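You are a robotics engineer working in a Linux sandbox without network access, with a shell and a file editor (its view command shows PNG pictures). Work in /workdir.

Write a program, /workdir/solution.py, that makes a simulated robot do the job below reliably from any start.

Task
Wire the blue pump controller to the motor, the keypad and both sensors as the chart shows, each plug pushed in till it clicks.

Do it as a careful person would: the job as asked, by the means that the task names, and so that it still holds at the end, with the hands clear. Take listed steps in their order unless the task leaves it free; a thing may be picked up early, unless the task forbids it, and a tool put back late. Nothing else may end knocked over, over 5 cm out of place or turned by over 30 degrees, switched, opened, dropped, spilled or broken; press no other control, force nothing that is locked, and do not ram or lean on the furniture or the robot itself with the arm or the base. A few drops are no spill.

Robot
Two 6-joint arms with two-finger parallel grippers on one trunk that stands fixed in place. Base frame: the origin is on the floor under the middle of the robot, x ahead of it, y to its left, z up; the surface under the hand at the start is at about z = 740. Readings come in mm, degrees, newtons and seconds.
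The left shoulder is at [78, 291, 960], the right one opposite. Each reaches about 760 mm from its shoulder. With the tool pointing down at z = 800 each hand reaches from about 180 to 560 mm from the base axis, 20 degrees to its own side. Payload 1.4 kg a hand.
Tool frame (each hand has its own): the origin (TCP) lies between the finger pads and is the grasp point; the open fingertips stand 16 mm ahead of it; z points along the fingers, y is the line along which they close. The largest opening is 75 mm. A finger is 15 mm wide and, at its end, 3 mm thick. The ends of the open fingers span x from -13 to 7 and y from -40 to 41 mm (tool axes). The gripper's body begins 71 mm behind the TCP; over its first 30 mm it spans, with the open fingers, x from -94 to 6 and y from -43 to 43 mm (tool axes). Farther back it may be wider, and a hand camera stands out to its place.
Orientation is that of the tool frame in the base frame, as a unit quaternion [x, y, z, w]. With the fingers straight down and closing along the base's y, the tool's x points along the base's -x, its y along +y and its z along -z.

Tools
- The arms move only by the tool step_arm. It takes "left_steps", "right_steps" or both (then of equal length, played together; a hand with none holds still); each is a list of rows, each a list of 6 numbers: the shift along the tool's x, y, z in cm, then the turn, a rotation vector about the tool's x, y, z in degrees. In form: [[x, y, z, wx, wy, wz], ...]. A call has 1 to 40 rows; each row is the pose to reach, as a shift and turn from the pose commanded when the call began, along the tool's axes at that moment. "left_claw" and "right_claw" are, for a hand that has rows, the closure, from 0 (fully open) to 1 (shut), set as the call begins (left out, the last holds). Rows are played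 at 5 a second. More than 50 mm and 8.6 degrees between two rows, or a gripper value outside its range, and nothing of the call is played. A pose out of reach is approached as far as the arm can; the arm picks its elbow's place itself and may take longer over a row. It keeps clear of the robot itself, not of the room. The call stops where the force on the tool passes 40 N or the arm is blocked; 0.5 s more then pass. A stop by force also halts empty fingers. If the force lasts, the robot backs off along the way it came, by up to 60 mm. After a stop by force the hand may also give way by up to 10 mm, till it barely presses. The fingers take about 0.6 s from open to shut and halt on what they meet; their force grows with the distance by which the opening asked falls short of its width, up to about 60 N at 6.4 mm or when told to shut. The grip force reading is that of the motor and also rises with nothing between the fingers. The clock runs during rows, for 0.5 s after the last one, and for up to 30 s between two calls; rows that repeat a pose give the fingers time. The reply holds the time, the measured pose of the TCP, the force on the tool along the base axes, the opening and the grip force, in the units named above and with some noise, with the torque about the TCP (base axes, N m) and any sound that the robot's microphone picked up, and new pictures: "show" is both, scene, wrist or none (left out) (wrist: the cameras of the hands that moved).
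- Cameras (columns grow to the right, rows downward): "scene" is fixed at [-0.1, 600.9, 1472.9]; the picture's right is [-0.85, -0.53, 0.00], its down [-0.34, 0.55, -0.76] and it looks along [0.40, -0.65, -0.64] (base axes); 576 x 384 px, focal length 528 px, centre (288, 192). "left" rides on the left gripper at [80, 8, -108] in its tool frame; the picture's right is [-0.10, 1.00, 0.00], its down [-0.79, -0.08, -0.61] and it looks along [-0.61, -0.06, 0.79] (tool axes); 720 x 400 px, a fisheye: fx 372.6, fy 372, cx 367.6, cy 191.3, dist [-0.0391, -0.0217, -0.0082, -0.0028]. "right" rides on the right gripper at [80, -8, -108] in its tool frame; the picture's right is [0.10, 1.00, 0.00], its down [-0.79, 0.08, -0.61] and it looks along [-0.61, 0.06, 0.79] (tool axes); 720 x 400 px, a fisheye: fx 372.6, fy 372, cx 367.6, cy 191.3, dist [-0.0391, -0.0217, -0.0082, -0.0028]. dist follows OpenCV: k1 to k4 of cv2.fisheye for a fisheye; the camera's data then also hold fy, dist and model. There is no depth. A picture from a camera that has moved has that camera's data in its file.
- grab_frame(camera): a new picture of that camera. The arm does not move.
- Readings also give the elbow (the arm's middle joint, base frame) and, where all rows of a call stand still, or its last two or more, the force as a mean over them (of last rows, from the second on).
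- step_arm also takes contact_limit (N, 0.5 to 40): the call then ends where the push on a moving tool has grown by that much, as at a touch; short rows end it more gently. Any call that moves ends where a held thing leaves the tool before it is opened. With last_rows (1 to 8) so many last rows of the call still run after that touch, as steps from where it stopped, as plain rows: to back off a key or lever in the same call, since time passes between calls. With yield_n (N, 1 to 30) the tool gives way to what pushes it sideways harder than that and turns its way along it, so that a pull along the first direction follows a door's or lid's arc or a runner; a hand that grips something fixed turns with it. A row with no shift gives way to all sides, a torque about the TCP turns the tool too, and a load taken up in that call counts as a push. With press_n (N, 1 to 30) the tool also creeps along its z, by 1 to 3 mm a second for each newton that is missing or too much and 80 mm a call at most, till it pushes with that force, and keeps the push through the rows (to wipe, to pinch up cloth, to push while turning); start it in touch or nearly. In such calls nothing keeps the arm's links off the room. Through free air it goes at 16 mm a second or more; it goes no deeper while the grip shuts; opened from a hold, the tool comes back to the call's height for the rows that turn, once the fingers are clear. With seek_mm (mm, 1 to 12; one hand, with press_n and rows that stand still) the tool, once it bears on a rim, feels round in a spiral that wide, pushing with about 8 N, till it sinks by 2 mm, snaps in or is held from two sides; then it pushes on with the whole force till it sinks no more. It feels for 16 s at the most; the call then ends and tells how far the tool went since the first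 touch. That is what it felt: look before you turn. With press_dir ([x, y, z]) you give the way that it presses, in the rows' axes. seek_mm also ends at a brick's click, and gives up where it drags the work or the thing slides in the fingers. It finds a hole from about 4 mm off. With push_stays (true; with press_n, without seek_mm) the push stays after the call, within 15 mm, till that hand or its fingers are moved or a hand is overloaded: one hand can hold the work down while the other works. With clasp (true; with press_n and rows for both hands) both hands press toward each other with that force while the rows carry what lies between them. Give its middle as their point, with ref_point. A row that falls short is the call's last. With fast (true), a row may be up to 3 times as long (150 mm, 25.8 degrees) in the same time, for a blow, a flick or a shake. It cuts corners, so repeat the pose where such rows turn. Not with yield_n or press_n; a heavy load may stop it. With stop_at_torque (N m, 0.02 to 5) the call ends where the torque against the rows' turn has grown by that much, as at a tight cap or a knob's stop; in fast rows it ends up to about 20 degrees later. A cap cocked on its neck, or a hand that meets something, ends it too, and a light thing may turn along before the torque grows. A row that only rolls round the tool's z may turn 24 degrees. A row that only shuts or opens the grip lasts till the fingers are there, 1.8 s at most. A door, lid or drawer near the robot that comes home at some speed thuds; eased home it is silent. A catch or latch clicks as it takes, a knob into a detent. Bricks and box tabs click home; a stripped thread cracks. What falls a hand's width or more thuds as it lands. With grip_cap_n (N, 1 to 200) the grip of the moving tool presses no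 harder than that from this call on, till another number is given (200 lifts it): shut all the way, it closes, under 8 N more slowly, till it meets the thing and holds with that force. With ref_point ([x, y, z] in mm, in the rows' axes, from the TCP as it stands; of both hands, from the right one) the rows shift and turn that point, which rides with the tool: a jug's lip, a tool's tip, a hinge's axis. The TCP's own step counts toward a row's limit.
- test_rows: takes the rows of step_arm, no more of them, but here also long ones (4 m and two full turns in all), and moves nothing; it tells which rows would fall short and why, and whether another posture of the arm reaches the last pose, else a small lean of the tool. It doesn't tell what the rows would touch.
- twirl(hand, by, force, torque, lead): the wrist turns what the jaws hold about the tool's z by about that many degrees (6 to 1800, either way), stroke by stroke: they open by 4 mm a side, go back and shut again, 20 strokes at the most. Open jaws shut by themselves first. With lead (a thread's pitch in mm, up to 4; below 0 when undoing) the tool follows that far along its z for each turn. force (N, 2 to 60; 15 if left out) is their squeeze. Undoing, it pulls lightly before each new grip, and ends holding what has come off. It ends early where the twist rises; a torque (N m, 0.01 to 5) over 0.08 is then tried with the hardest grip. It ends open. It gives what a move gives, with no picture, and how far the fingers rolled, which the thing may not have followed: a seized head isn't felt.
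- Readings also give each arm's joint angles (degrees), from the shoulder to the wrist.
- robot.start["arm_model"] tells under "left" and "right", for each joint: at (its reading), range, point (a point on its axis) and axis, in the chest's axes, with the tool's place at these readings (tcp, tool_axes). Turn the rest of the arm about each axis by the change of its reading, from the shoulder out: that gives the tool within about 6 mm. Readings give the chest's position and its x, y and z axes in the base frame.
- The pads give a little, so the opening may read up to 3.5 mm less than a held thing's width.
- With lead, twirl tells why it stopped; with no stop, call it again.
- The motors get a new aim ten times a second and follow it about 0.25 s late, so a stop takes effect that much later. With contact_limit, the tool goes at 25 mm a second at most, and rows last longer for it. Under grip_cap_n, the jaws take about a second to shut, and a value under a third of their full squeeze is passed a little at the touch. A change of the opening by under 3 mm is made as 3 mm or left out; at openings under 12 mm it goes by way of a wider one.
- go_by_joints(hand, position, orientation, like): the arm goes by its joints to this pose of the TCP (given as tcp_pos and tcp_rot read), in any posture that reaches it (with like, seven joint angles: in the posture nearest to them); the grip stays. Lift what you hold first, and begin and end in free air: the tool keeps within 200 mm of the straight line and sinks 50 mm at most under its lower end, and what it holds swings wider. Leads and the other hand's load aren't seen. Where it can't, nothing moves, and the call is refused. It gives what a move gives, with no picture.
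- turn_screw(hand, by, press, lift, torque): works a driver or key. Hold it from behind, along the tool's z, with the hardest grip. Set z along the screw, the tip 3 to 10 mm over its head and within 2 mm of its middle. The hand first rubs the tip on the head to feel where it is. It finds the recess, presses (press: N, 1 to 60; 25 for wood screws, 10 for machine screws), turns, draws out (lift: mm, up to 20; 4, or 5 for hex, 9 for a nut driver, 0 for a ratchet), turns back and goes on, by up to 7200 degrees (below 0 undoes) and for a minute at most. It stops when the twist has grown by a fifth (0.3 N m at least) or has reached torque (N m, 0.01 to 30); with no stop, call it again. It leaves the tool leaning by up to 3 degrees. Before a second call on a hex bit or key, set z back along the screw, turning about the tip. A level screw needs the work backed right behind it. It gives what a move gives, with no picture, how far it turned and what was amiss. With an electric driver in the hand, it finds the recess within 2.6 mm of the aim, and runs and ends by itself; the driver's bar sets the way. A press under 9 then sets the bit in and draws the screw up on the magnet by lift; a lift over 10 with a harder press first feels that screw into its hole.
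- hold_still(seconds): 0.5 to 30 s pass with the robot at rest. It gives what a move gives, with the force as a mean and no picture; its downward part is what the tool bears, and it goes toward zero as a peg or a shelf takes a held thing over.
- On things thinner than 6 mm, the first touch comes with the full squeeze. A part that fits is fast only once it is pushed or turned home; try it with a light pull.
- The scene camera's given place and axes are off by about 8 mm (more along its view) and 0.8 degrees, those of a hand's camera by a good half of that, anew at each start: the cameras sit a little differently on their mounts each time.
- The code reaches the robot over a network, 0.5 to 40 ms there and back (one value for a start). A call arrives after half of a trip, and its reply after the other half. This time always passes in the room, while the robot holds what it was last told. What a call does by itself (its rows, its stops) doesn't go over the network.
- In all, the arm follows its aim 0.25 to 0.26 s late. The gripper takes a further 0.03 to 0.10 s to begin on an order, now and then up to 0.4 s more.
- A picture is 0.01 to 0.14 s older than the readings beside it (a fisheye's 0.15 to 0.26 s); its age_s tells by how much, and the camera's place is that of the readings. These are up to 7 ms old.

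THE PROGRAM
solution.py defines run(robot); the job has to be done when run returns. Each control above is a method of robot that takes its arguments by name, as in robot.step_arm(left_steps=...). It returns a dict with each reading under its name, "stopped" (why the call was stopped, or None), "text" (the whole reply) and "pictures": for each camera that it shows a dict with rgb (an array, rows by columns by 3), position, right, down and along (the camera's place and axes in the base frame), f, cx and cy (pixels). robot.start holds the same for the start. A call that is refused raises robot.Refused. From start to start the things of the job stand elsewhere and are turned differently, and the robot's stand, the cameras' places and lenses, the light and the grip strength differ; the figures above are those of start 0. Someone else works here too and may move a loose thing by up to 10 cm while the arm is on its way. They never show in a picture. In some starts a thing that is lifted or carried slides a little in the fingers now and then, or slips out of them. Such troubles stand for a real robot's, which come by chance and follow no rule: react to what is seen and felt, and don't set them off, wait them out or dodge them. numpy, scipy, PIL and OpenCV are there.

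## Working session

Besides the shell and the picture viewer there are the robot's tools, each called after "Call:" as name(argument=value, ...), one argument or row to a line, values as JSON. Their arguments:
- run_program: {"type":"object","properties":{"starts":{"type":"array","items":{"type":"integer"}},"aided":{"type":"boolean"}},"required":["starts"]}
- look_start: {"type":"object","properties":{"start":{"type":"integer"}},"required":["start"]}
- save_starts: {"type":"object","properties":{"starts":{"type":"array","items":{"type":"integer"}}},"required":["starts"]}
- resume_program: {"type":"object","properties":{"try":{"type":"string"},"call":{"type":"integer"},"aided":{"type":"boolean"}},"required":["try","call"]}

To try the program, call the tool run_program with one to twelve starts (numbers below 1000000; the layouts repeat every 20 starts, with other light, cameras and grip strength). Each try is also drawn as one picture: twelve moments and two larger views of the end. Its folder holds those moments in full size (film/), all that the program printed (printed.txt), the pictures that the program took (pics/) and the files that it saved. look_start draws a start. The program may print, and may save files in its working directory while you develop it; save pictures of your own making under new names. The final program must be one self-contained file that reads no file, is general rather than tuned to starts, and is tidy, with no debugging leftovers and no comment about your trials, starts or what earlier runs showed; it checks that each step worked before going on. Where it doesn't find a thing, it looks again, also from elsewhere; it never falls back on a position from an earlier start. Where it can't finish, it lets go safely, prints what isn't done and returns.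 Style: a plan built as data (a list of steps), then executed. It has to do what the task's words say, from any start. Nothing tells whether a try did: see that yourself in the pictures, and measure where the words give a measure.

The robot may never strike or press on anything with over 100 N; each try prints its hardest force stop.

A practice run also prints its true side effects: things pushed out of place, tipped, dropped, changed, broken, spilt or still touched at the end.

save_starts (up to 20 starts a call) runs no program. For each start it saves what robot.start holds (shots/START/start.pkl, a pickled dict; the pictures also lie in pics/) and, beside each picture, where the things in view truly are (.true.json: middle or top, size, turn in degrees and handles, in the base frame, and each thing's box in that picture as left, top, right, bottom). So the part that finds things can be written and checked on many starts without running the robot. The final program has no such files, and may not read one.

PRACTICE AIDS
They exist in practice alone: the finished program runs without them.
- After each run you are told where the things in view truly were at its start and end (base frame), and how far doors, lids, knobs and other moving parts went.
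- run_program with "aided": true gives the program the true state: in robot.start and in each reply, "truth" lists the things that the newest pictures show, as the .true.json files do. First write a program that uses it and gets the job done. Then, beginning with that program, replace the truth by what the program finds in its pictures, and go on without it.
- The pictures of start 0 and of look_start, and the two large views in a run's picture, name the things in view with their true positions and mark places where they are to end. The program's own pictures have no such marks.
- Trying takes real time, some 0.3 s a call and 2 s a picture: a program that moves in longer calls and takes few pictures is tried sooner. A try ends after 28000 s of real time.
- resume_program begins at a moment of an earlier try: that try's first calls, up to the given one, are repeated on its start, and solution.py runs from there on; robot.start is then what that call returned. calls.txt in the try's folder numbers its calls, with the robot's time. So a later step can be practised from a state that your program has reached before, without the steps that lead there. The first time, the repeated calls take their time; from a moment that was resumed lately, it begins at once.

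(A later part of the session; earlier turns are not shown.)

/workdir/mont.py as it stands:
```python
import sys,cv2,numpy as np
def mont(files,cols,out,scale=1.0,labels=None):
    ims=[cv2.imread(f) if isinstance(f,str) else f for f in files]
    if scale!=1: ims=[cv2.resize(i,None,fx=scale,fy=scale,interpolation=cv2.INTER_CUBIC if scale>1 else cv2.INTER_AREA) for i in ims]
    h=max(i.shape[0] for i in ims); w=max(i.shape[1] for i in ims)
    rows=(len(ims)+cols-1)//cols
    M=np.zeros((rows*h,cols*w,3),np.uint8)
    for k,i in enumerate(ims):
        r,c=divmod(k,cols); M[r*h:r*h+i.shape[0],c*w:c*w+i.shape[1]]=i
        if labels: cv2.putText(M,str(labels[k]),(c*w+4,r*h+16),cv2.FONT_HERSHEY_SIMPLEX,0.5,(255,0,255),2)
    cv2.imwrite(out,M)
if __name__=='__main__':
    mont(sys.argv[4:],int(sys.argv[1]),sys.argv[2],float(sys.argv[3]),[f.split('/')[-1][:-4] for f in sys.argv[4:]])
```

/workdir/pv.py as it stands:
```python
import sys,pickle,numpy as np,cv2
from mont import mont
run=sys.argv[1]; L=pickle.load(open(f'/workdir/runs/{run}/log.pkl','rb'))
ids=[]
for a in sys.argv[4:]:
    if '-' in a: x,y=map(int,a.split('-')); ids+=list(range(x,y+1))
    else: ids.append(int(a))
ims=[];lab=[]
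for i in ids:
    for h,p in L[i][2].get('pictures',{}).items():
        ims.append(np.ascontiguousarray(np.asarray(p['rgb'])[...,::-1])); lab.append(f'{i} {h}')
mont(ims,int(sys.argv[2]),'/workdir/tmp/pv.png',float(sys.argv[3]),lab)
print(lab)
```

Call:
run_program(
  starts=[63,43,47,27,28,45,46,51,52,53,55,58],
  aided=true,
)

```text
start 63: the program ran to its end; ended at 627 s after 227 calls; force stops 0; side effects: none; picture: runs/034_start63/film.png
truly, at the start (base frame, mm): red lead middle [222.0, 62.0, 742.0]; red plug middle [240.0, -69.0, 748.0], turned -163.0 degrees; red plug middle [282.0, -56.0, 748.0], turned -163.0 degrees; yellow lead middle [459.0, 254.0, 743.0]; yellow plug middle [406.0, 165.0, 747.0], turned 150.0 degrees; yellow plug middle [445.0, 143.0, 747.0], turned 150.0 degrees; blue lead middle [447.0, -107.0, 743.0]; blue plug middle [417.0, -4.0, 747.0], turned 4.0 degrees; blue plug middle [461.0, 0.0, 747.0], turned 4.0 degrees; white lead middle [219.0, -272.0, 742.0]; white plug middle [252.0, -144.0, 747.0], turned -24.0 degrees; white plug middle [292.0, -162.0, 747.0], turned -24.0 degrees
truly, at the end (base frame, mm): red lead middle [369.0, 116.0, 762.0]; red plug middle [475.0, -26.0, 785.0], turned -90.0 degrees; red plug middle [475.0, 260.0, 785.0], turned -90.0 degrees; yellow lead middle [375.0, 71.0, 763.0]; yellow plug middle [475.0, 22.0, 785.0], turned -90.0 degrees; yellow plug middle [475.0, 140.0, 785.0], turned -90.0 degrees; blue lead middle [374.0, -181.0, 764.0]; blue plug middle [474.0, -122.0, 785.0], turned -90.0 degrees; blue plug middle [474.0, -240.0, 785.0], turned -90.0 degrees; white lead middle [370.0, -217.0, 763.0]; white plug middle [474.0, -74.0, 785.0], turned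 -90.0 degrees; white plug middle [474.0, -360.0, 785.0], turned -90.0 degrees
[227] All four leads are plugged in.

start 43: the program ran to its end; ended at 629 s after 231 calls; force stops 0; side effects: none; picture: runs/034_start43/film.png
truly, at the start (base frame, mm): red lead middle [222.0, 62.0, 742.0]; red plug middle [240.0, -69.0, 748.0], turned -163.0 degrees; red plug middle [282.0, -56.0, 748.0], turned -163.0 degrees; yellow lead middle [459.0, 254.0, 743.0]; yellow plug middle [406.0, 165.0, 747.0], turned 150.0 degrees; yellow plug middle [445.0, 143.0, 747.0], turned 150.0 degrees; blue lead middle [447.0, -107.0, 743.0]; blue plug middle [417.0, -4.0, 747.0], turned 4.0 degrees; blue plug middle [461.0, 0.0, 747.0], turned 4.0 degrees; white lead middle [219.0, -272.0, 742.0]; white plug middle [252.0, -144.0, 747.0], turned -24.0 degrees; white plug middle [292.0, -162.0, 747.0], turned -24.0 degrees
truly, at the end (base frame, mm): red lead middle [369.0, 117.0, 762.0]; red plug middle [475.0, -26.0, 785.0], turned -90.0 degrees; red plug middle [475.0, 260.0, 785.0], turned -90.0 degrees; yellow lead middle [375.0, 71.0, 763.0]; yellow plug middle [475.0, 22.0, 785.0], turned -90.0 degrees; yellow plug middle [475.0, 140.0, 785.0], turned -90.0 degrees; blue lead middle [374.0, -181.0, 763.0]; blue plug middle [474.0, -122.0, 785.0], turned -90.0 degrees; blue plug middle [474.0, -240.0, 785.0], turned -90.0 degrees; white lead middle [370.0, -217.0, 763.0]; white plug middle [474.0, -74.0, 785.0], turned -90.0 degrees; white plug middle [474.0, -360.0, 785.0], turned -90.0 degrees
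[231] All four leads are plugged in.

start 47: the program ran to its end; ended at 684 s after 243 calls; force stops 0; side effects: none; picture: runs/034_start47/film.png
truly, at the start (base frame, mm): red lead middle [316.0, 14.0, 742.0]; red plug middle [381.0, -102.0, 748.0], turned -142.0 degrees; red plug middle [415.0, -75.0, 748.0], turned -142.0 degrees; yellow lead middle [347.0, 188.0, 743.0]; yellow plug middle [360.0, 80.0, 747.0], turned -162.0 degrees; yellow plug middle [402.0, 94.0, 747.0], turned -162.0 degrees; blue lead middle [431.0, -362.0, 743.0]; blue plug middle [404.0, -258.0, 747.0], turned 3.0 degrees; blue plug middle [448.0, -256.0, 747.0], turned 3.0 degrees; white lead middle [347.0, -301.0, 742.0]; white plug middle [369.0, -177.0, 747.0], turned -8.0 degrees; white plug middle [413.0, -183.0, 747.0], turned -8.0 degrees
truly, at the end (base frame, mm): red lead middle [369.0, 117.0, 762.0]; red plug middle [475.0, -26.0, 784.0], turned -90.0 degrees; red plug middle [475.0, 260.0, 785.0], turned -90.0 degrees; yellow lead middle [374.0, 81.0, 764.0]; yellow plug middle [476.0, 22.0, 785.0], turned -90.0 degrees; yellow plug middle [475.0, 140.0, 785.0], turned -90.0 degrees; blue lead middle [374.0, -181.0, 763.0]; blue plug middle [474.0, -122.0, 785.0], turned -90.0 degrees; blue plug middle [474.0, -240.0, 785.0], turned -90.0 degrees; white lead middle [371.0, -211.0, 763.0]; white plug middle [474.0, -74.0, 785.0], turned -90.0 degrees; white plug middle [474.0, -360.0, 785.0], turned -90.0 degrees
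[142] Couldn't plug the yellow lead into the keypad: the yellow plug has slid in the fingers
[243] All four leads are plugged in.

start 27: the program ran to its end; ended at 642 s after 234 calls; force stops 0; side effects: none; picture: runs/034_start27/film.png
truly, at the start (base frame, mm): red lead middle [316.0, 14.0, 742.0]; red plug middle [381.0, -102.0, 748.0], turned -142.0 degrees; red plug middle [415.0, -75.0, 748.0], turned -142.0 degrees; yellow lead middle [347.0, 188.0, 743.0]; yellow plug middle [360.0, 80.0, 747.0], turned -162.0 degrees; yellow plug middle [402.0, 94.0, 747.0], turned -162.0 degrees; blue lead middle [431.0, -362.0, 743.0]; blue plug middle [404.0, -258.0, 747.0], turned 3.0 degrees; blue plug middle [448.0, -256.0, 747.0], turned 3.0 degrees; white lead middle [347.0, -301.0, 742.0]; white plug middle [369.0, -177.0, 747.0], turned -8.0 degrees; white plug middle [413.0, -183.0, 747.0], turned -8.0 degrees
truly, at the end (base frame, mm): red lead middle [369.0, 116.0, 763.0]; red plug middle [475.0, -26.0, 785.0], turned -90.0 degrees; red plug middle [475.0, 260.0, 785.0], turned -90.0 degrees; yellow lead middle [374.0, 81.0, 763.0]; yellow plug middle [476.0, 22.0, 785.0], turned -90.0 degrees; yellow plug middle [476.0, 140.0, 785.0], turned -90.0 degrees; blue lead middle [374.0, -181.0, 763.0]; blue plug middle [474.0, -122.0, 785.0], turned -90.0 degrees; blue plug middle [474.0, -240.0, 785.0], turned -90.0 degrees; white lead middle [371.0, -211.0, 763.0]; white plug middle [474.0, -74.0, 785.0], turned -90.0 degrees; white plug middle [474.0, -360.0, 785.0], turned -90.0 degrees
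[234] All four leads are plugged in.

start 28: the program ran to its end; ended at 751 s after 261 calls; force stops 0; side effects: none; picture: runs/034_start28/film.png
truly, at the start (base frame, mm): red lead middle [372.0, 92.0, 743.0]; red plug middle [298.0, -18.0, 748.0], turned 154.0 degrees; red plug middle [335.0, -34.0, 748.0], turned 159.0 degrees; yellow lead middle [396.0, 57.0, 745.0]; yellow plug middle [412.0, -51.0, 747.0], turned -159.0 degrees; yellow plug middle [454.0, -34.0, 747.0], turned -161.0 degrees; blue lead middle [338.0, -252.0, 744.0]; blue plug middle [376.0, -152.0, 747.0], turned -34.0 degrees; blue plug middle [413.0, -175.0, 747.0], turned -31.0 degrees; white lead middle [326.0, -266.0, 744.0]; white plug middle [260.0, -152.0, 747.0], turned 20.0 degrees; white plug middle [293.0, -138.0, 747.0], turned 23.0 degrees
truly, at the end (base frame, mm): red lead middle [399.0, 77.0, 767.0]; red plug middle [475.0, -76.0, 785.0], turned -90.0 degrees; red plug middle [475.0, 210.0, 785.0], turned -89.0 degrees; yellow lead middle [407.0, 80.0, 767.0]; yellow plug middle [475.0, -28.0, 785.0], turned -90.0 degrees; yellow plug middle [476.0, 90.0, 785.0], turned -90.0 degrees; blue lead middle [414.0, -185.0, 779.0]; blue plug middle [474.0, -172.0, 785.0], turned -90.0 degrees; blue plug middle [474.0, -290.0, 785.0], turned -90.0 degrees; white lead middle [391.0, -258.0, 778.0]; white plug middle [474.0, -410.0, 785.0], turned -90.0 degrees; white plug middle [474.0, -124.0, 785.0], turned -174.0 degrees
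[23] Couldn't plug the white lead into the flow sensor: the white plug has slid in the fingers
[261] All four leads are plugged in.

start 45: the program ran to its end; ended at 570 s after 204 calls; force stops 0; side effects: none; picture: runs/034_start45/film.png
truly, at the start (base frame, mm): red lead middle [331.0, 247.0, 743.0]; red plug middle [310.0, 112.0, 748.0], turned 179.0 degrees; red plug middle [351.0, 119.0, 748.0], turned 179.0 degrees; yellow lead middle [395.0, 198.0, 744.0]; yellow plug middle [423.0, 94.0, 747.0], turned -155.0 degrees; yellow plug middle [463.0, 111.0, 747.0], turned -153.0 degrees; blue lead middle [413.0, -183.0, 743.0]; blue plug middle [409.0, -76.0, 747.0], turned -10.0 degrees; blue plug middle [452.0, -83.0, 747.0], turned -10.0 degrees; white lead middle [309.0, -129.0, 742.0]; white plug middle [311.0, 3.0, 747.0], turned -11.0 degrees; white plug middle [355.0, -6.0, 747.0], turned -11.0 degrees
truly, at the end (base frame, mm): red lead middle [423.0, 163.0, 761.0]; red plug middle [525.0, 24.0, 785.0], turned -90.0 degrees; red plug middle [525.0, 309.0, 785.0], turned -89.0 degrees; yellow lead middle [432.0, 158.0, 765.0]; yellow plug middle [525.0, 72.0, 785.0], turned -90.0 degrees; yellow plug middle [526.0, 190.0, 785.0], turned -90.0 degrees; blue lead middle [424.0, -131.0, 763.0]; blue plug middle [524.0, -72.0, 785.0], turned -90.0 degrees; blue plug middle [524.0, -190.0, 785.0], turned -90.0 degrees; white lead middle [420.0, -167.0, 763.0]; white plug middle [524.0, -24.0, 785.0], turned -90.0 degrees; white plug middle [524.0, -310.0, 785.0], turned -90.0 degrees
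[204] All four leads are plugged in.

start 46: the program ran to its end; ended at 618 s after 219 calls; force stops 0; side effects: none; picture: runs/034_start46/film.png
truly, at the start (base frame, mm): red lead middle [354.0, 340.0, 742.0]; red plug middle [278.0, 230.0, 748.0], turned 155.0 degrees; red plug middle [317.0, 212.0, 748.0], turned 155.0 degrees; yellow lead middle [421.0, 139.0, 743.0]; yellow plug middle [356.0, 52.0, 747.0], turned 154.0 degrees; yellow plug middle [395.0, 33.0, 747.0], turned 154.0 degrees; blue lead middle [455.0, -208.0, 743.0]; blue plug middle [399.0, -124.0, 747.0], turned 33.0 degrees; blue plug middle [436.0, -100.0, 747.0], turned 33.0 degrees; white lead middle [275.0, -242.0, 742.0]; white plug middle [259.0, -111.0, 747.0], turned -2.0 degrees; white plug middle [303.0, -113.0, 747.0], turned -3.0 degrees
truly, at the end (base frame, mm): red lead middle [369.0, 217.0, 762.0]; red plug middle [475.0, 74.0, 785.0], turned -90.0 degrees; red plug middle [475.0, 360.0, 785.0], turned -90.0 degrees; yellow lead middle [374.0, 183.0, 764.0]; yellow plug middle [476.0, 122.0, 785.0], turned -90.0 degrees; yellow plug middle [476.0, 240.0, 785.0], turned -90.0 degrees; blue lead middle [375.0, -71.0, 763.0]; blue plug middle [474.0, -22.0, 785.0], turned -90.0 degrees; blue plug middle [474.0, -140.0, 785.0], turned -90.0 degrees; white lead middle [370.0, -117.0, 763.0]; white plug middle [474.0, 26.0, 785.0], turned -90.0 degrees; white plug middle [474.0, -260.0, 785.0], turned -90.0 degrees
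[219] All four leads are plugged in.

start 51: the program ran to its end; ended at 555 s after 204 calls; force stops 0; side effects: none; picture: runs/034_start51/film.png
truly, at the start (base frame, mm): red lead middle [279.0, 212.0, 742.0]; red plug middle [297.0, 81.0, 748.0], turned -163.0 degrees; red plug middle [339.0, 94.0, 748.0], turned -163.0 degrees; yellow lead middle [478.0, 70.0, 743.0]; yellow plug middle [415.0, -19.0, 747.0], turned 157.0 degrees; yellow plug middle [456.0, -36.0, 747.0], turned 157.0 degrees; blue lead middle [417.0, -221.0, 743.0]; blue plug middle [417.0, -114.0, 747.0], turned -12.0 degrees; blue plug middle [460.0, -123.0, 747.0], turned -12.0 degrees; white lead middle [315.0, -217.0, 742.0]; white plug middle [316.0, -85.0, 747.0], turned -10.0 degrees; white plug middle [360.0, -93.0, 747.0], turned -10.0 degrees
truly, at the end (base frame, mm): red lead middle [419.0, 116.0, 763.0]; red plug middle [525.0, -26.0, 785.0], turned -90.0 degrees; red plug middle [525.0, 260.0, 785.0], turned -90.0 degrees; yellow lead middle [424.0, 81.0, 763.0]; yellow plug middle [525.0, 22.0, 785.0], turned -90.0 degrees; yellow plug middle [526.0, 140.0, 785.0], turned -90.0 degrees; blue lead middle [424.0, -181.0, 763.0]; blue plug middle [524.0, -122.0, 785.0], turned -90.0 degrees; blue plug middle [524.0, -240.0, 785.0], turned -90.0 degrees; white lead middle [420.0, -217.0, 764.0]; white plug middle [524.0, -74.0, 785.0], turned -90.0 degrees; white plug middle [524.0, -360.0, 785.0], turned -90.0 degrees
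[204] All four leads are plugged in.

start 52: the program ran to its end; ended at 1900 s after 811 calls; force stops 0; side effects: none; picture: runs/034_start52/film.png
truly, at the start (base frame, mm): red lead middle [265.0, 384.0, 742.0]; red plug middle [277.0, 252.0, 748.0], turned -165.0 degrees; red plug middle [319.0, 263.0, 748.0], turned -165.0 degrees; yellow lead middle [436.0, 158.0, 743.0]; yellow plug middle [401.0, 55.0, 747.0], turned 173.0 degrees; yellow plug middle [445.0, 50.0, 747.0], turned 173.0 degrees; blue lead middle [388.0, -214.0, 743.0]; blue plug middle [392.0, -106.0, 747.0], turned -14.0 degrees; blue plug middle [434.0, -118.0, 747.0], turned -15.0 degrees; white lead middle [323.0, -140.0, 742.0]; white plug middle [284.0, -15.0, 747.0], turned 8.0 degrees; white plug middle [328.0, -8.0, 747.0], turned 8.0 degrees
truly, at the end (base frame, mm): red lead middle [292.0, 286.0, 747.0]; red plug middle [227.0, 135.0, 748.0], turned 177.0 degrees; red plug middle [445.0, 242.0, 795.0], turned -109.0 degrees; yellow lead middle [442.0, 207.0, 759.0]; yellow plug middle [475.0, 122.0, 785.0], turned 90.0 degrees; yellow plug middle [472.0, 239.0, 784.0], turned -87.0 degrees; blue lead middle [374.0, -81.0, 763.0]; blue plug middle [474.0, -22.0, 785.0], turned -90.0 degrees; blue plug middle [474.0, -140.0, 785.0], turned -90.0 degrees; white lead middle [370.0, -117.0, 763.0]; white plug middle [474.0, 26.0, 785.0], turned -90.0 degrees; white plug middle [474.0, -260.0, 785.0], turned -90.0 degrees
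[111] Couldn't plug the red lead into the motor: the red plug doesn't go into the motor
[195] Couldn't plug the red lead into the motor: the red plug doesn't go into the motor
[288] Couldn't plug the red lead into the motor: the red plug doesn't go into the motor
[372] Couldn't plug the red lead into the motor: the red plug doesn't go into the motor
[458] Couldn't plug the red lead into the motor: the red plug doesn't go into the motor
[560] Couldn't plug the red lead into the controller: the left arm stopped short: out of reach
[565] Couldn't plug the red lead into the controller: the left arm stopped short: out of reach
[570] Couldn't plug the red lead into the controller: the left arm stopped short: out of reach
[575] Couldn't plug the red lead into the controller: the left arm stopped short: out of reach
[580] Couldn't plug the red lead into the controller: the left arm stopped short: out of reach
[634] Couldn't see that the red plug is home in the motor: the red plug is held back
[670] Couldn't see that the red plug is home in the motor: the red plug hasn't got to its socket
[700] Couldn't see that the red plug is home in the motor: the red plug is held back
[734] Couldn't see that the red plug is home in the motor: the red plug hasn't got to its socket
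[738] Letting go where the plug is: the red plug is stuck in the motor
[752] Couldn't see that the red plug is home in the motor: the left arm stopped short: out of reach
[764] Couldn't see that the red plug is home in the controller: the right arm stopped short: out of reach
[775] Couldn't see that the red plug is home in the controller: the left arm stopped short: out of reach
[786] Couldn't see that the red plug is home in the controller: the left arm stopped short: out of reach
[798] Couldn't see that the red plug is home in the controller: the red plug isn't where it was seen
[809] Couldn't see that the red plug is home in the controller: the left arm stopped short: out of reach
[811] Not done: plug the red lead into the motor; plug the red lead into the controller

start 53: the program ran to its end; ended at 601 s after 215 calls; force stops 0; side effects: none; picture: runs/034_start53/film.png
truly, at the start (base frame, mm): red lead middle [327.0, 144.0, 742.0]; red plug middle [266.0, 26.0, 748.0], turned 162.0 degrees; red plug middle [308.0, 12.0, 748.0], turned 162.0 degrees; yellow lead middle [376.0, 32.0, 743.0]; yellow plug middle [391.0, -76.0, 747.0], turned -161.0 degrees; yellow plug middle [432.0, -61.0, 747.0], turned -161.0 degrees; blue lead middle [432.0, -370.0, 743.0]; blue plug middle [413.0, -265.0, 747.0], turned -1.0 degrees; blue plug middle [457.0, -266.0, 747.0], turned -1.0 degrees; white lead middle [287.0, -271.0, 742.0]; white plug middle [296.0, -139.0, 747.0], turned -13.0 degrees; white plug middle [339.0, -150.0, 747.0], turned -13.0 degrees
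truly, at the end (base frame, mm): red lead middle [369.0, 67.0, 762.0]; red plug middle [475.0, -76.0, 785.0], turned -90.0 degrees; red plug middle [475.0, 210.0, 785.0], turned -90.0 degrees; yellow lead middle [374.0, 31.0, 763.0]; yellow plug middle [475.0, -28.0, 785.0], turned -90.0 degrees; yellow plug middle [475.0, 90.0, 785.0], turned -90.0 degrees; blue lead middle [374.0, -231.0, 764.0]; blue plug middle [474.0, -172.0, 785.0], turned -90.0 degrees; blue plug middle [474.0, -290.0, 785.0], turned -90.0 degrees; white lead middle [370.0, -267.0, 764.0]; white plug middle [474.0, -124.0, 785.0], turned -90.0 degrees; white plug middle [474.0, -410.0, 785.0], turned -90.0 degrees
[215] All four leads are plugged in.

start 55: the program ran to its end; ended at 679 s after 245 calls; force stops 0; side effects: none; picture: runs/034_start55/film.png
truly, at the start (base frame, mm): red lead middle [283.0, 234.0, 742.0]; red plug middle [252.0, 105.0, 748.0], turned 176.0 degrees; red plug middle [296.0, 102.0, 748.0], turned 176.0 degrees; yellow lead middle [384.0, 197.0, 743.0]; yellow plug middle [376.0, 88.0, 747.0], turned -172.0 degrees; yellow plug middle [420.0, 94.0, 747.0], turned -172.0 degrees; blue lead middle [370.0, -92.0, 743.0]; blue plug middle [360.0, 15.0, 747.0], turned -6.0 degrees; blue plug middle [404.0, 10.0, 747.0], turned -6.0 degrees; white lead middle [296.0, -185.0, 743.0]; white plug middle [320.0, -57.0, 747.0], turned -20.0 degrees; white plug middle [362.0, -70.0, 748.0], turned -22.0 degrees
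truly, at the end (base frame, mm): red lead middle [369.0, 166.0, 763.0]; red plug middle [475.0, 24.0, 785.0], turned -90.0 degrees; red plug middle [475.0, 310.0, 785.0], turned -90.0 degrees; yellow lead middle [374.0, 131.0, 763.0]; yellow plug middle [475.0, 72.0, 785.0], turned -90.0 degrees; yellow plug middle [476.0, 190.0, 785.0], turned -90.0 degrees; blue lead middle [374.0, -131.0, 763.0]; blue plug middle [474.0, -72.0, 785.0], turned -90.0 degrees; blue plug middle [474.0, -190.0, 785.0], turned -90.0 degrees; white lead middle [369.0, -167.0, 763.0]; white plug middle [473.0, -24.0, 784.0], turned -90.0 degrees; white plug middle [474.0, -310.0, 785.0], turned -90.0 degrees
[71] Couldn't plug the red lead into the motor: the red plug has slid in the fingers
[245] All four leads are plugged in.

start 58: the program ran to its end; ended at 603 s after 216 calls; force stops 0; side effects: none; picture: runs/034_start58/film.png
truly, at the start (base frame, mm): red lead middle [320.0, 186.0, 742.0]; red plug middle [285.0, 58.0, 748.0], turned 174.0 degrees; red plug middle [329.0, 54.0, 748.0], turned 174.0 degrees; yellow lead middle [421.0, 305.0, 743.0]; yellow plug middle [402.0, 198.0, 747.0], turned -178.0 degrees; yellow plug middle [446.0, 199.0, 747.0], turned -178.0 degrees; blue lead middle [421.0, -26.0, 743.0]; blue plug middle [409.0, 80.0, 747.0], turned -5.0 degrees; blue plug middle [453.0, 76.0, 747.0], turned -5.0 degrees; white lead middle [348.0, -256.0, 742.0]; white plug middle [326.0, -126.0, 747.0], turned 0.0 degrees; white plug middle [371.0, -126.0, 747.0], turned 0.0 degrees
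truly, at the end (base frame, mm): red lead middle [369.0, 216.0, 762.0]; red plug middle [475.0, 74.0, 785.0], turned -90.0 degrees; red plug middle [475.0, 360.0, 785.0], turned -89.0 degrees; yellow lead middle [374.0, 181.0, 763.0]; yellow plug middle [475.0, 122.0, 785.0], turned -90.0 degrees; yellow plug middle [476.0, 240.0, 785.0], turned -90.0 degrees; blue lead middle [374.0, -82.0, 763.0]; blue plug middle [474.0, -22.0, 785.0], turned -90.0 degrees; blue plug middle [474.0, -140.0, 785.0], turned -90.0 degrees; white lead middle [370.0, -117.0, 763.0]; white plug middle [474.0, 26.0, 785.0], turned -90.0 degrees; white plug middle [474.0, -260.0, 785.0], turned -90.0 degrees
[216] All four leads are plugged in.
```

```bash
cd /workdir && awk '/STEP plug the red lead into the motor/,/^\[130\]/' runs/034_start52/out.txt | cut -c1-230 | head -130
```

```text
[36] STEP plug the red lead into the motor
[38] look {'cont': 1.0} [1.21 1.06 0.61]
[39] look {} [-0.42  0.06  0.02]
[39] seen [('yellow', array([394.,  58.]), -101, -1, 2.43), ('red', array([265., 257.]), -72, -3, 2.42), ('red', array([308., 268.]), -70, -1, 2.42), ('white', array([275., -31.]), 78, 1, 2.25), ('blue', array([ 430., -116.]), 75,
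[40] look {'keyp': 1.0, 'moto': 1.0} [ 0.61 -0.96  0.8 ]
[40] hover 0.93 0.84 [ 3.66  1.97  1.43  1.61 -8.87 -4.79] [310.85 264.77 748.31] -75 0
[40] pick red [310.85 264.77 748.  ] -75 left 42.0 35 8.0 0.0 0
[41] look {'keyp': 1.0, 'moto': 1.0} [0.26 0.14 0.16]
[41] hover 0.93 0.9 [ 0.72 -0.04  0.26 -0.49  0.13 -0.44] [311.   264.06 748.26] -76 0
[42] miss [-0.52 -0.58  0.18 -0.04 -0.14  0.13] [-1.3  1.4  5.4]
[44] grip 0.86 [ 0.08  0.12  0.47  0.   -0.02 -0.08] 0.86 [-0.04  0.12  0.51  0.    0.02 -0.08] 21.0 [-7.15 -0.13  9.59]
[45] lined [-0.05 -0.51  0.56  0.08  0.1   0.32] [-0.05  0.25 -0.03]
[45] look {'cont': 1.0, 'keyp': 1.0, 'moto': 1.0} [-1.24  1.87 -0.78]
[45] grip 0.89 [-0.19  0.02  0.5   0.08  0.31 -0.24] 0.89 [-0.67  0.04  0.66  0.08  0.58 -0.23] 21.3 [-6.93 -0.03  9.52]
[45] room 2.4
[46] lined [ 0.73 -0.15  0.74 -0.07  0.48  0.11] [-1.17 -0.22  0.85]
[46] look {'cont': 0.96} [ 0.32 -0.45  0.29]
[46] grip 0.85 [-0.22  0.03  0.54 -0.    0.07 -0.23] 0.83 [-0.57  0.04  0.67 -0.01  0.31 -0.22] 21.3 [-6.86 -0.06  9.51]
[46] room 2.2
[47] lined [-1.59 -0.28  2.15 -0.02 -0.47 -0.14] [-1.05  0.11  0.25]
[47] look {'cont': 0.96, 'keyp': 0.89, 'moto': 0.88} [-0.37  0.03 -0.55]
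[47] grip 0.88 [-0.28  0.03  0.52  0.07 -0.1  -0.23] 0.89 [-0.64  0.04  0.64  0.07  0.04 -0.23] 21.3 [-6.77 -0.04  9.55]
[47] room 2.0
[48] feed 6 [-5.8  -0.08 -0.05] [-0.05 -0.22  0.  ] ([455.0, 240.0, 785.0], -91.0, 90)
[49] feed 3 [-3.35 -0.17 -0.4 ] [ 0.19  0.55 -0.4 ] ([458.0, 240.0, 785.0], -91.0, 90)
[50] feed 0 [ 0.39  1.13 -0.06] [0.2  0.09 0.16] ([461.0, 241.0, 785.0], -91.0, 90)
[51] feed -3 [ 1.77 -0.18 -0.82] [-0.03  0.21 -0.01] ([463.0, 240.0, 785.0], -91.0, 90)
[52] stroke 14 (0, 0, 0) [ 1.96  0.7  -0.59] [0.16 0.14 0.23] None 21.0 ([463.0, 240.0, 785.0], -90.0, 90)
[53] stroke 18 (0, 0, 0) [ 1.84  0.65 -0.61] [0.1  0.19 0.31] None 21.0 ([463.0, 239.0, 785.0], -90.0, 90)
[54] stroke 18 (0, 0, 5) [2.18 0.01 0.48] [ 4.92 -0.13  0.03] None 21.0 ([463.0, 240.0, 786.0], -90.0, 90)
[55] stroke 18 (0, 0, -5) [ 1.66 -2.3  -1.23] [-4.4   0.72 -0.43] None 21.0 ([463.0, 238.0, 784.0], -91.0, 89)
[56] pull 8 [-21.47   1.14  -3.21] 21.0 ([439.0, 241.0, 782.0], -90.0, 89)
[57] lined [ 4.83 -0.03 -0.32 -0.27  0.63 -0.03] [ 1.21 -0.11 -0.68]
[57] look {'cont': 0.96, 'keyp': 0.95, 'moto': 0.94} [-0.19 -0.08 -0.32]
[57] grip 0.93 [-0.52 -0.02  0.55  0.    0.14 -0.12] 0.9 [-1.18  0.01  0.77  0.    0.43 -0.12] 21.0 [-6.57  0.    9.49]
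[57] room 2.0
[58] lined [ 1.87  0.14  0.88 -0.09  0.14 -0.22] [-0.74 -0.5   0.5 ]
[58] look {'cont': 0.96, 'keyp': 0.95, 'moto': 0.94} [ 0.33 -0.04  0.28]
[58] grip 0.93 [-0.39 -0.01  0.58  0.06  0.14 -0.12] 0.93 [-0.97  0.01  0.77  0.06  0.42 -0.12] 21.0 [-6.71  0.01  9.46]
[58] room 2.1
[59] feed 6 [-5.69 -0.56 -0.16] [ 0.12 -0.17 -0.05] ([455.0, 239.0, 785.0], -90.0, 90)
[60] feed 3 [-3.04 -0.2  -0.25] [ 0.07  0.15 -0.33] ([458.0, 240.0, 785.0], -91.0, 90)
[61] feed 0 [-1.05  1.33 -1.14] [0.14 0.37 0.02] ([460.0, 242.0, 784.0], -90.0, 90)
[62] feed -3 [ 2.16  0.16 -0.83] [0.07 0.36 0.32] ([463.0, 240.0, 785.0], -90.0, 90)
[63] stroke 14 (0, 0, 0) [ 2.07 -0.07 -0.96] [0.06 0.35 0.18] None 21.0 ([463.0, 240.0, 784.0], -90.0, 90)
[64] stroke 18 (0, 0, 0) [ 1.82  0.21 -0.72] [0.16 0.33 0.04] None 21.0 ([463.0, 241.0, 784.0], -90.0, 90)
[65] stroke 18 (0, 0, 5) [0.53 1.37 0.1 ] [4.84 0.2  0.13] None 21.0 ([461.0, 241.0, 785.0], -90.0, 90)
[66] stroke 18 (0, 0, -5) [ 0.72 -0.5  -0.73] [-4.79  0.5  -0.12] None 21.0 ([462.0, 240.0, 784.0], -90.0, 90)
[67] pull 8 [-21.01   2.31  -4.25] 21.0 ([440.0, 242.0, 781.0], -90.0, 89)
[68] lined [ 2.36 -0.35 -0.63 -0.02  0.27  0.53] [ 0.75 -0.15 -0.47]
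[68] look {'cont': 0.96} [-0.06  0.25 -0.19]
[68] grip 0.92 [-0.41 -0.04  0.63 -0.02  0.24 -0.09] 0.9 [-1.01 -0.02  0.82 -0.01  0.55 -0.09] 21.0 [-6.7   0.03  9.4 ]
[68] room 2.2
[69] lined [1.41 0.43 0.56 0.01 0.32 0.31] [-0.58 -0.2   0.12]
[69] look {'cont': 0.96, 'keyp': 0.95, 'moto': 0.94} [ 0.11 -0.2   0.23]
[69] grip 0.93 [-0.43 -0.03  0.61  0.05  0.19 -0.1 ] 0.93 [-1.06 -0.    0.83  0.05  0.48 -0.1 ] 21.0 [-6.67  0.03  9.42]
[69] room 2.1
[70] feed 6 [-6.25 -0.19  0.08] [-0.06  0.13  0.1 ] ([455.0, 240.0, 785.0], -90.0, 90)
[71] feed 3 [-4.25  0.25  0.28] [-0.01  0.25  0.13] ([457.0, 240.0, 786.0], -90.0, 90)
[72] feed 0 [0.05 0.38 1.24] [ 0.13  0.08 -0.1 ] ([461.0, 240.0, 786.0], -90.0, 90)
[73] feed -3 [2.09 0.46 0.47] [0.13 0.28 0.04] ([463.0, 240.0, 786.0], -90.0, 90)
[74] stroke 14 (0, 1.3, 0) [0.93 0.22 0.26] [ 0.05  0.47 -0.03] None 21.0 ([462.0, 241.0, 785.0], -90.0, 90)
[75] stroke 18 (0, 1.3, 0) [2.02 0.12 0.85] [-0.08  0.22 -0.13] None 21.0 ([463.0, 241.0, 786.0], -90.0, 90)
[76] stroke 18 (0, 1.3, 5) [1.54 1.89 1.18] [4.87 0.25 0.38] None 21.0 ([462.0, 241.0, 786.0], -90.0, 90)
[77] stroke 18 (0, 1.3, -5) [ 0.48 -0.97 -1.91] [-4.54  0.72 -0.19] None 21.0 ([461.0, 240.0, 783.0], -90.0, 90)
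[78] pull 8 [-23.45   0.63  -5.25] 21.0 ([438.0, 241.0, 780.0], -90.0, 89)
[79] lined [ 1.22 -1.51 -0.17  0.11  0.19 -0.03] [ 0.92 -0.1  -0.56]
[79] look {'cont': 0.96} [-0.12  0.22 -0.08]
[79] grip 0.89 [-0.31 -0.03  0.59 -0.03  0.2  -0.04] 0.9 [-0.88 -0.01  0.78 -0.03  0.5  -0.03] 21.0 [-6.79  0.02  9.44]
[79] room 2.2
[80] lined [ 1.38 -0.52  0.53 -0.12  0.35  0.14] [-0.8  -0.16  0.17]
[80] look {'cont': 0.96, 'keyp': 0.95, 'moto': 0.94} [-0.08 -0.2   0.02]
[80] grip 0.93 [-0.31 -0.04  0.57  0.04  0.1  -0.05] 0.93 [-0.8  -0.02  0.73  0.03  0.34 -0.05] 21.0 [-6.78  0.04  9.47]
[80] room 2.1
[81] feed 6 [-7.09  0.78 -2.76] [0.21 0.23 0.13] ([454.0, 241.0, 782.0], -90.0, 90)
[82] feed 3 [-2.71  0.17 -1.43] [-0.28  0.26 -0.19] ([458.0, 240.0, 784.0], -90.0, 90)
[83] feed 0 [ 0.66  0.13 -1.42] [0.06 0.13 0.13] ([462.0, 240.0, 784.0], -90.0, 90)
[84] feed -3 [ 1.84  0.06 -2.21] [ 0.17  0.21 -0.12] ([463.0, 240.0, 783.0], -90.0, 90)
[85] stroke 14 (0, -1.3, 0) [ 2.    0.59 -1.62] [0.24 0.24 0.15] None 21.0 ([463.0, 240.0, 783.0], -90.0, 90)
[86] stroke 18 (0, -1.3, 0) [ 1.32  0.08 -2.34] [ 0.2   0.41 -0.13] None 21.0 ([462.0, 241.0, 783.0], -90.0, 90)
[87] stroke 18 (0, -1.3, 5) [ 0.12  2.66 -1.16] [4.57 0.24 0.19] None 21.0 ([461.0, 241.0, 784.0], -90.0, 90)
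[88] stroke 18 (0, -1.3, -5) [ 1.47 -0.49 -1.87] [-4.77  0.2  -0.16] None 21.0 ([463.0, 240.0, 784.0], -90.0, 90)
[89] pull 8 [-23.32   1.72  -6.08] 21.0 ([438.0, 242.0, 779.0], -90.0, 89)
[90] lined [ 1.76 -0.49 -0.55 -0.04 -0.05 -0.08] [ 0.57  0.29 -0.82]
[90] look {'cont': 0.96} [-0.08  0.12 -0.16]
[90] grip 0.9 [-0.32 -0.05  0.63 -0.05  0.35 -0.01] 0.89 [-0.88 -0.03  0.79 -0.03  0.57 -0.01] 21.0 [-6.81  0.04  9.39]
[90] room 2.3
[91] lined [ 0.12  0.43  0.84  0.03 -0.02  0.04] [-1.18 -0.15  0.42]
[91] look {'cont': 0.96, 'keyp': 0.95, 'moto': 0.94} [0.15 0.05 0.06]
[91] grip 0.93 [-0.29 -0.05  0.49  0.05 -0.11 -0.05] 0.93 [-0.63 -0.04  0.61  0.05  0.01 -0.06] 21.0 [-6.76  0.05  9.57]
[91] room 2.0
[92] feed 6 [-6.2   1.71 -0.83] [ 0.09 -0.02  0.12] ([455.0, 241.0, 785.0], -90.0, 90)
[93] feed 3 [-3.45  1.23 -0.5 ] [ 0.04  0.09 -0.17] ([458.0, 241.0, 785.0], -90.0, 90)
[94] feed 0 [-0.86  1.7  -0.65] [-0.03  0.49  0.13] ([460.0, 241.0, 785.0], -90.0, 90)
[95] feed -3 [ 2.15  1.25 -1.61] [ 0.06  0.3  -0.03] ([463.0, 241.0, 784.0], -90.0, 90)
[96] stroke 14 (1.3, 0, 0) [ 1.87  1.5  -1.47] [0.21 0.32 0.2 ] None 21.0 ([463.0, 241.0, 784.0], -90.0, 90)
[97] stroke 18 (1.3, 0, 0) [ 1.6   0.87 -1.56] [0.05 0.37 0.09] None 21.0 ([463.0, 241.0, 784.0], -90.0, 90)
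[98] stroke 18 (1.3, 0, 5) [1.99 1.88 0.46] [ 4.57 -0.24  0.29] None 21.0 ([463.0, 241.0, 786.0], -90.0, 90)
[99] stroke 18 (1.3, 0, -5) [ 1.26  0.93 -3.01] [-4.71  0.4  -0.11] None 21.0 ([462.0, 241.0, 782.0], -90.0, 90)
[100] pull 8 [-21.12  -0.74  -7.46] 21.0 ([440.0, 239.0, 778.0], -90.0, 89)
[101] lined [ 0.36 -0.52 -1.49  0.06 -0.12 -0.1 ] [ 0.91 -0.13 -0.52]
[101] look {'cont': 0.96} [-0.01 -0.22  0.05]
[101] grip 0.92 [-0.31 -0.07  0.45  0.01  0.88 -0.03] 0.89 [-1.05 -0.05  0.69  0.01  1.39 -0.04] 21.0 [-6.91  0.07  9.5 ]
[101] room 2.7
[102] lined [-0.74 -0.99  0.16  0.16  0.23 -0.02] [-0.7  -0.37  0.29]
[102] look {'cont': 0.96, 'keyp': 0.94, 'moto': 0.94} [ 0.13 -0.03  0.28]
[102] grip 0.93 [-0.34 -0.05  0.57  0.    0.05 -0.02] 0.92 [-0.78 -0.04  0.71  0.01  0.26 -0.03] 21.0 [-6.74  0.05  9.48]
[102] room 2.1
[103] feed 6 [-5.43 -1.88 -0.72] [ 0.12  0.22 -0.09] ([456.0, 238.0, 784.0], -90.0, 90)
[104] feed 3 [-3.92 -1.04 -0.25] [0.07 0.2  0.05] ([457.0, 239.0, 785.0], -90.0, 90)
[105] feed 0 [-0.32 -0.6  -0.11] [0.15 0.14 0.03] ([461.0, 239.0, 785.0], -90.0, 90)
[106] feed -3 [ 1.88 -0.95 -0.72] [0.12 0.14 0.12] ([463.0, 239.0, 784.0], -90.0, 90)
[107] stroke 14 (-1.3, 0, 0) [ 1.12 -1.08 -0.65] [ 0.24  0.35 -0.19] None 21.0 ([462.0, 239.0, 784.0], -90.0, 90)
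[108] stroke 18 (-1.3, 0, 0) [ 1.84 -1.86 -0.77] [ 0.2   0.04 -0.17] None 21.0 ([463.0, 239.0, 784.0], -90.0, 90)
[109] stroke 18 (-1.3, 0, 5) [ 1.54  0.09 -0.19] [ 5.01 -0.18 -0.02] None 21.0 ([462.0, 239.0, 785.0], -90.0, 90)
[110] stroke 18 (-1.3, 0, -5) [ 0.7  -2.65 -2.52] [-4.48  0.92 -0.3 ] None 21.0 ([462.0, 238.0, 782.0], -90.0, 89)
[111] pull 8 [-21.95   4.26  -4.15] 21.0 ([439.0, 244.0, 781.0], -90.0, 89)
[111] Couldn't plug the red lead into the motor: the red plug doesn't go into the motor
[111] set down [406.47 271.28 749.3 ] 1 0
[117] look {'cont': 1.0} [ 0.89  1.03 -0.76]
[118] look {} [-0.34 -0.24  0.16]
[118] seen [('red', array([217., 161.]), -97, 3, 2.48), ('yellow', array([395.,  58.]), -101, 1, 2.42), ('red', array([406., 270.]), -11, 0, 2.32), ('white', array([276., -31.]), 78, 1, 2.3), ('blue', array([ 426., -116.]), 74, 0,
[119] look {'cont': 0.92, 'keyp': 1.0, 'moto': 1.0} [ 0.35 -0.74  0.69]
[119] hover 0.93 0.85 [ 1.54 -0.39 -0.02  0.25 -0.56 -0.76] [407.19 269.69 747.9 ] -12 0
[119] pick red [407.19 269.69 748.  ] -12 left 42.0 35 8.0 0.0 0
[120] look {'cont': 0.9, 'keyp': 1.0, 'moto': 1.0} [ 0.35 -0.44 -0.02]
[120] hover 0.93 0.9 [ 0.28  0.15  0.07 -0.09  0.45  0.07] [407.5  269.78 748.07] -12 0
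[121] miss [ 2.12  0.22 -0.98 -0.17  0.38 -0.04] [-0.8 -0.5  1.4]
[123] grip 0.89 [ 0.7  -0.13  0.6  -0.03 -0.02  0.02] 0.89 [ 1.28 -0.13  0.42 -0.04 -0.27  0.03] 21.0 [-10.87   0.13   9.12]
[124] lined [2.04 0.13 0.42 0.05 0.2  0.02] [-0.64  1.22  0.22]
```

```bash
cd /workdir && for s in 47 28 55; do grep -B9 "has slid" runs/034_start$s/out.txt | cut -c1-230; echo; done; grep -h " room " runs/034*/out.txt | awk '{print $3}' | sort -n | head -40 | tr '\n' ' '
```

```text
[137] pick yellow [397.14  95.98 747.  ] -72 left 36.0 35 8.0 0.0 0
[138] look {'keyp': 1.0} [0.16 0.37 0.05]
[138] hover 0.91 0.82 [ 0.47  0.06  0.29 -0.08 -0.07  0.23] [397.34  95.55 747.29] -71 0
[139] miss [ 0.64 -1.92 -0.63  0.06 -0.15 -0.05] [-0.5  2.1  3.9]
[141] grip 0.63 [ 1.32 -0.18  0.51 -0.09 -0.48 -0.2 ] 0.89 [  2.76  -0.26  -2.62  -0.12 -14.57  -0.04] 15.0 [-8.85  0.13 11.06]
[142] lined [ 0.87 -0.12  0.83 -0.05 -0.24  0.18] [-0.75  0.83 -0.45]
[142] look {'cont': 1.0, 'keyp': 1.0, 'moto': 1.0} [-0.24 -0.04 -0.5 ]
[142] grip 0.84 [-0.02  0.07 -0.14 -0.04 -0.23 -0.06] 0.82 [ 0.25  0.04 -0.38 -0.03 -0.73 -0.04] 15.0 [-6.42  0.14 16.44]
[142] room -4.0
[142] Couldn't plug the yellow lead into the keypad: the yellow plug has slid in the fingers

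[18] pick white [ 294.7  -128.76  747.  ] 113 right 34.0 35 8.0 0.0 0
[19] look {'cont': 0.71} [0.3  0.04 0.2 ]
[19] hover 0.89 0.84 [ 0.72 -0.44  1.11 -0.49  0.24 -0.07] [ 294.83 -127.92  748.11] 113 0
[20] miss [-1.5   1.32 -0.58 -0.19  0.02 -0.02] [ 0.3 -1.5  5.9]
[22] grip 0.6 [ 0.07  0.14  1.23 -0.01 -1.49  0.12] 0.59 [-0.21  0.14  1.24 -0.02 -2.62  0.12] 13.0 [-6.64 -0.13 11.18]
[23] lined [ 1.29  1.07  1.16 -0.24  0.35 -0.4 ] [-0.65  0.7  -0.01]
[23] look {'cont': 0.88, 'flow': 1.0, 'pres': 1.0} [-2.13  1.41 -0.84]
[23] grip 0.38 [ 1.77  0.17  5.06 -0.01 -1.92  0.22] 0.51 [  0.69   0.06   2.72  -0.03 -17.1    0.21] 12.9 [-8.38 -0.14  7.46]
[23] room -5.0
[23] Couldn't plug the white lead into the flow sensor: the white plug has slid in the fingers

[66] pick red [294.04 106.21 748.  ] -94 left 42.0 35 8.0 0.0 0
[67] look {'cont': 0.91} [-0.06  0.01  0.07]
[67] hover 0.93 0.9 [ 0.06  0.03  0.62 -0.32  0.14  0.12] [294.06 106.15 748.62] -93 0
[68] miss [ 0.83 -0.73 -0.75 -0.09 -0.21 -0.23] [-1.1  0.3  2.8]
[70] grip 0.63 [-0.09 -0.11 -1.96  0.02  0.29  0.07] 0.62 [ 1.82 -0.14 -2.17 -0.    2.36  0.06] 21.1 [-9.09  0.13 11.86]
[71] lined [ 1.92  1.38  1.48 -0.26  0.39  0.06] [-0.8   0.24  0.11]
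[71] look {'cont': 0.88, 'keyp': 1.0, 'moto': 1.0} [-0.39 -1.33  0.25]
[71] grip 0.56 [-0.61 -0.12 -1.95  0.08  0.55 -0.19] 0.7 [-0.98 -0.04 -5.54  0.01 -8.32 -0.2 ] 21.1 [-8.62  0.11 11.82]
[71] room -0.2
[71] Couldn't plug the red lead into the motor: the red plug has slid in the fingers

-5.0 -4.0 -3.0 -2.8 -2.7 -1.2 -1.1 -1.1 -0.8 -0.8 -0.8 -0.7 -0.6 -0.6 -0.6 -0.6 -0.6 -0.6 -0.6 -0.6 -0.6 -0.6 -0.6 -0.5 -0.5 -0.5 -0.5 -0.4 -0.4 -0.4 -0.3 -0.2 -0.2 -0.2 0.1 0.1 0.2 0.3 0.5 0.5 
```

```bash
cd /workdir && head -24 runs/034_start52/out.txt | cut -c1-330; python3 pv.py 034_start52 2 1.2 1-7
```

```text
[0] STEP find the devices with the left hand
[2] look {'cont': 1.0, 'moto': 1.0} [2.67 4.88 1.66]
[3] look {'cont': 1.0, 'keyp': 1.0, 'moto': 1.0} [-4.91  2.81 -1.04]
[4] look {'cont': 0.88, 'keyp': 1.0, 'moto': 1.0} [-1.44  0.5  -0.59]
[5] look {'cont': 0.95, 'keyp': 1.0, 'moto': 1.0} [ 1.32  0.41 -0.84]
[6] look {'cont': 1.0, 'keyp': 1.0, 'moto': 1.0, 'pres': 1.0} [-2.54 -2.32  0.03]
[7] look {'cont': 1.0, 'pres': 1.0} [-1.49 -3.96 -0.68]
[7] {'keypad': array([481.47, 248.63,   1.08]), 'controller': array([484.95,  59.12,   1.06]), 'motor': array([481.43, 248.65,   1.1 ]), 'pressure sensor': array([ 488.55, -130.7 ,    1.02])} [-0.07 -0.23  0.47  1.83  2.53  1.26]
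[7] STEP find the devices with the right hand
[9] look {'cont': 1.0, 'flow': 1.0, 'pres': 1.0} [-0.05 -2.11  0.45]
[10] look {'cont': 1.0, 'flow': 1.0, 'pres': 1.0} [ 1.23  0.94 -0.43]
[11] look {'cont': 0.88, 'flow': 1.0, 'pres': 1.0} [2.11 0.33 1.21]
[12] look {'cont': 1.0, 'pres': 1.0} [-0.31 -1.86 -1.06]
[13] look {'cont': 1.0, 'flow': 0.8, 'keyp': 1.0, 'moto': 1.0, 'pres': 1.0} [ 0.44 -0.06 -1.6 ]
[14] look {'cont': 1.0, 'keyp': 0.97, 'moto': 0.97} [ 1.04  0.13 -0.94]
[14] {'keypad': array([480.99, 245.48,   0.85]), 'flow sensor': array([ 488.76, -252.89,    1.07]), 'controller': array([484.  ,  55.85,   0.88]), 'motor': array([480.96, 245.48,   1.01]), 'pressure sensor': array([ 486.87, -133.65,    0.91])} [ 0.61  0.52 -0.51  0.52 -0.25 -3.02]
[14] STEP find all five devices
[14] STEP plug the white lead into the flow sensor
[15] look {'cont': 1.0, 'flow': 1.0} [0.02 0.01 0.93]
[16] look {} [-0.35  0.02  0.16]
[16] seen [('blue', array([ 388., -102.]), 77, 1, 2.5), ('white', array([277., -12.]), 99, 2, 2.41), ('white', array([320.,  -5.]), 99, 3, 2.41), ('yellow', array([394.,  61.]), -96, -2, 2.23), ('blue', array([ 430., -112.]), 73, 0, 1.95), ('red', array([263., 265.]), -85, 2, 1.73), ('red', array([307., 278.]), -84, 2, 1.7)]
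[17] look {'cont': 0.94} [-0.73 -2.04  0.68]
[17] hover 0.92 0.85 [ 1.09 -3.01 -1.28 -3.53 -0.18 -0.76] [322.33  -3.38 747.71] 99 -1
[17] pick white [322.33  -3.38 747.  ] 99 right 34.0 35 8.0 0.0 0
['2 left', '3 left', '4 left', '5 left', '6 left', '7 left']
```

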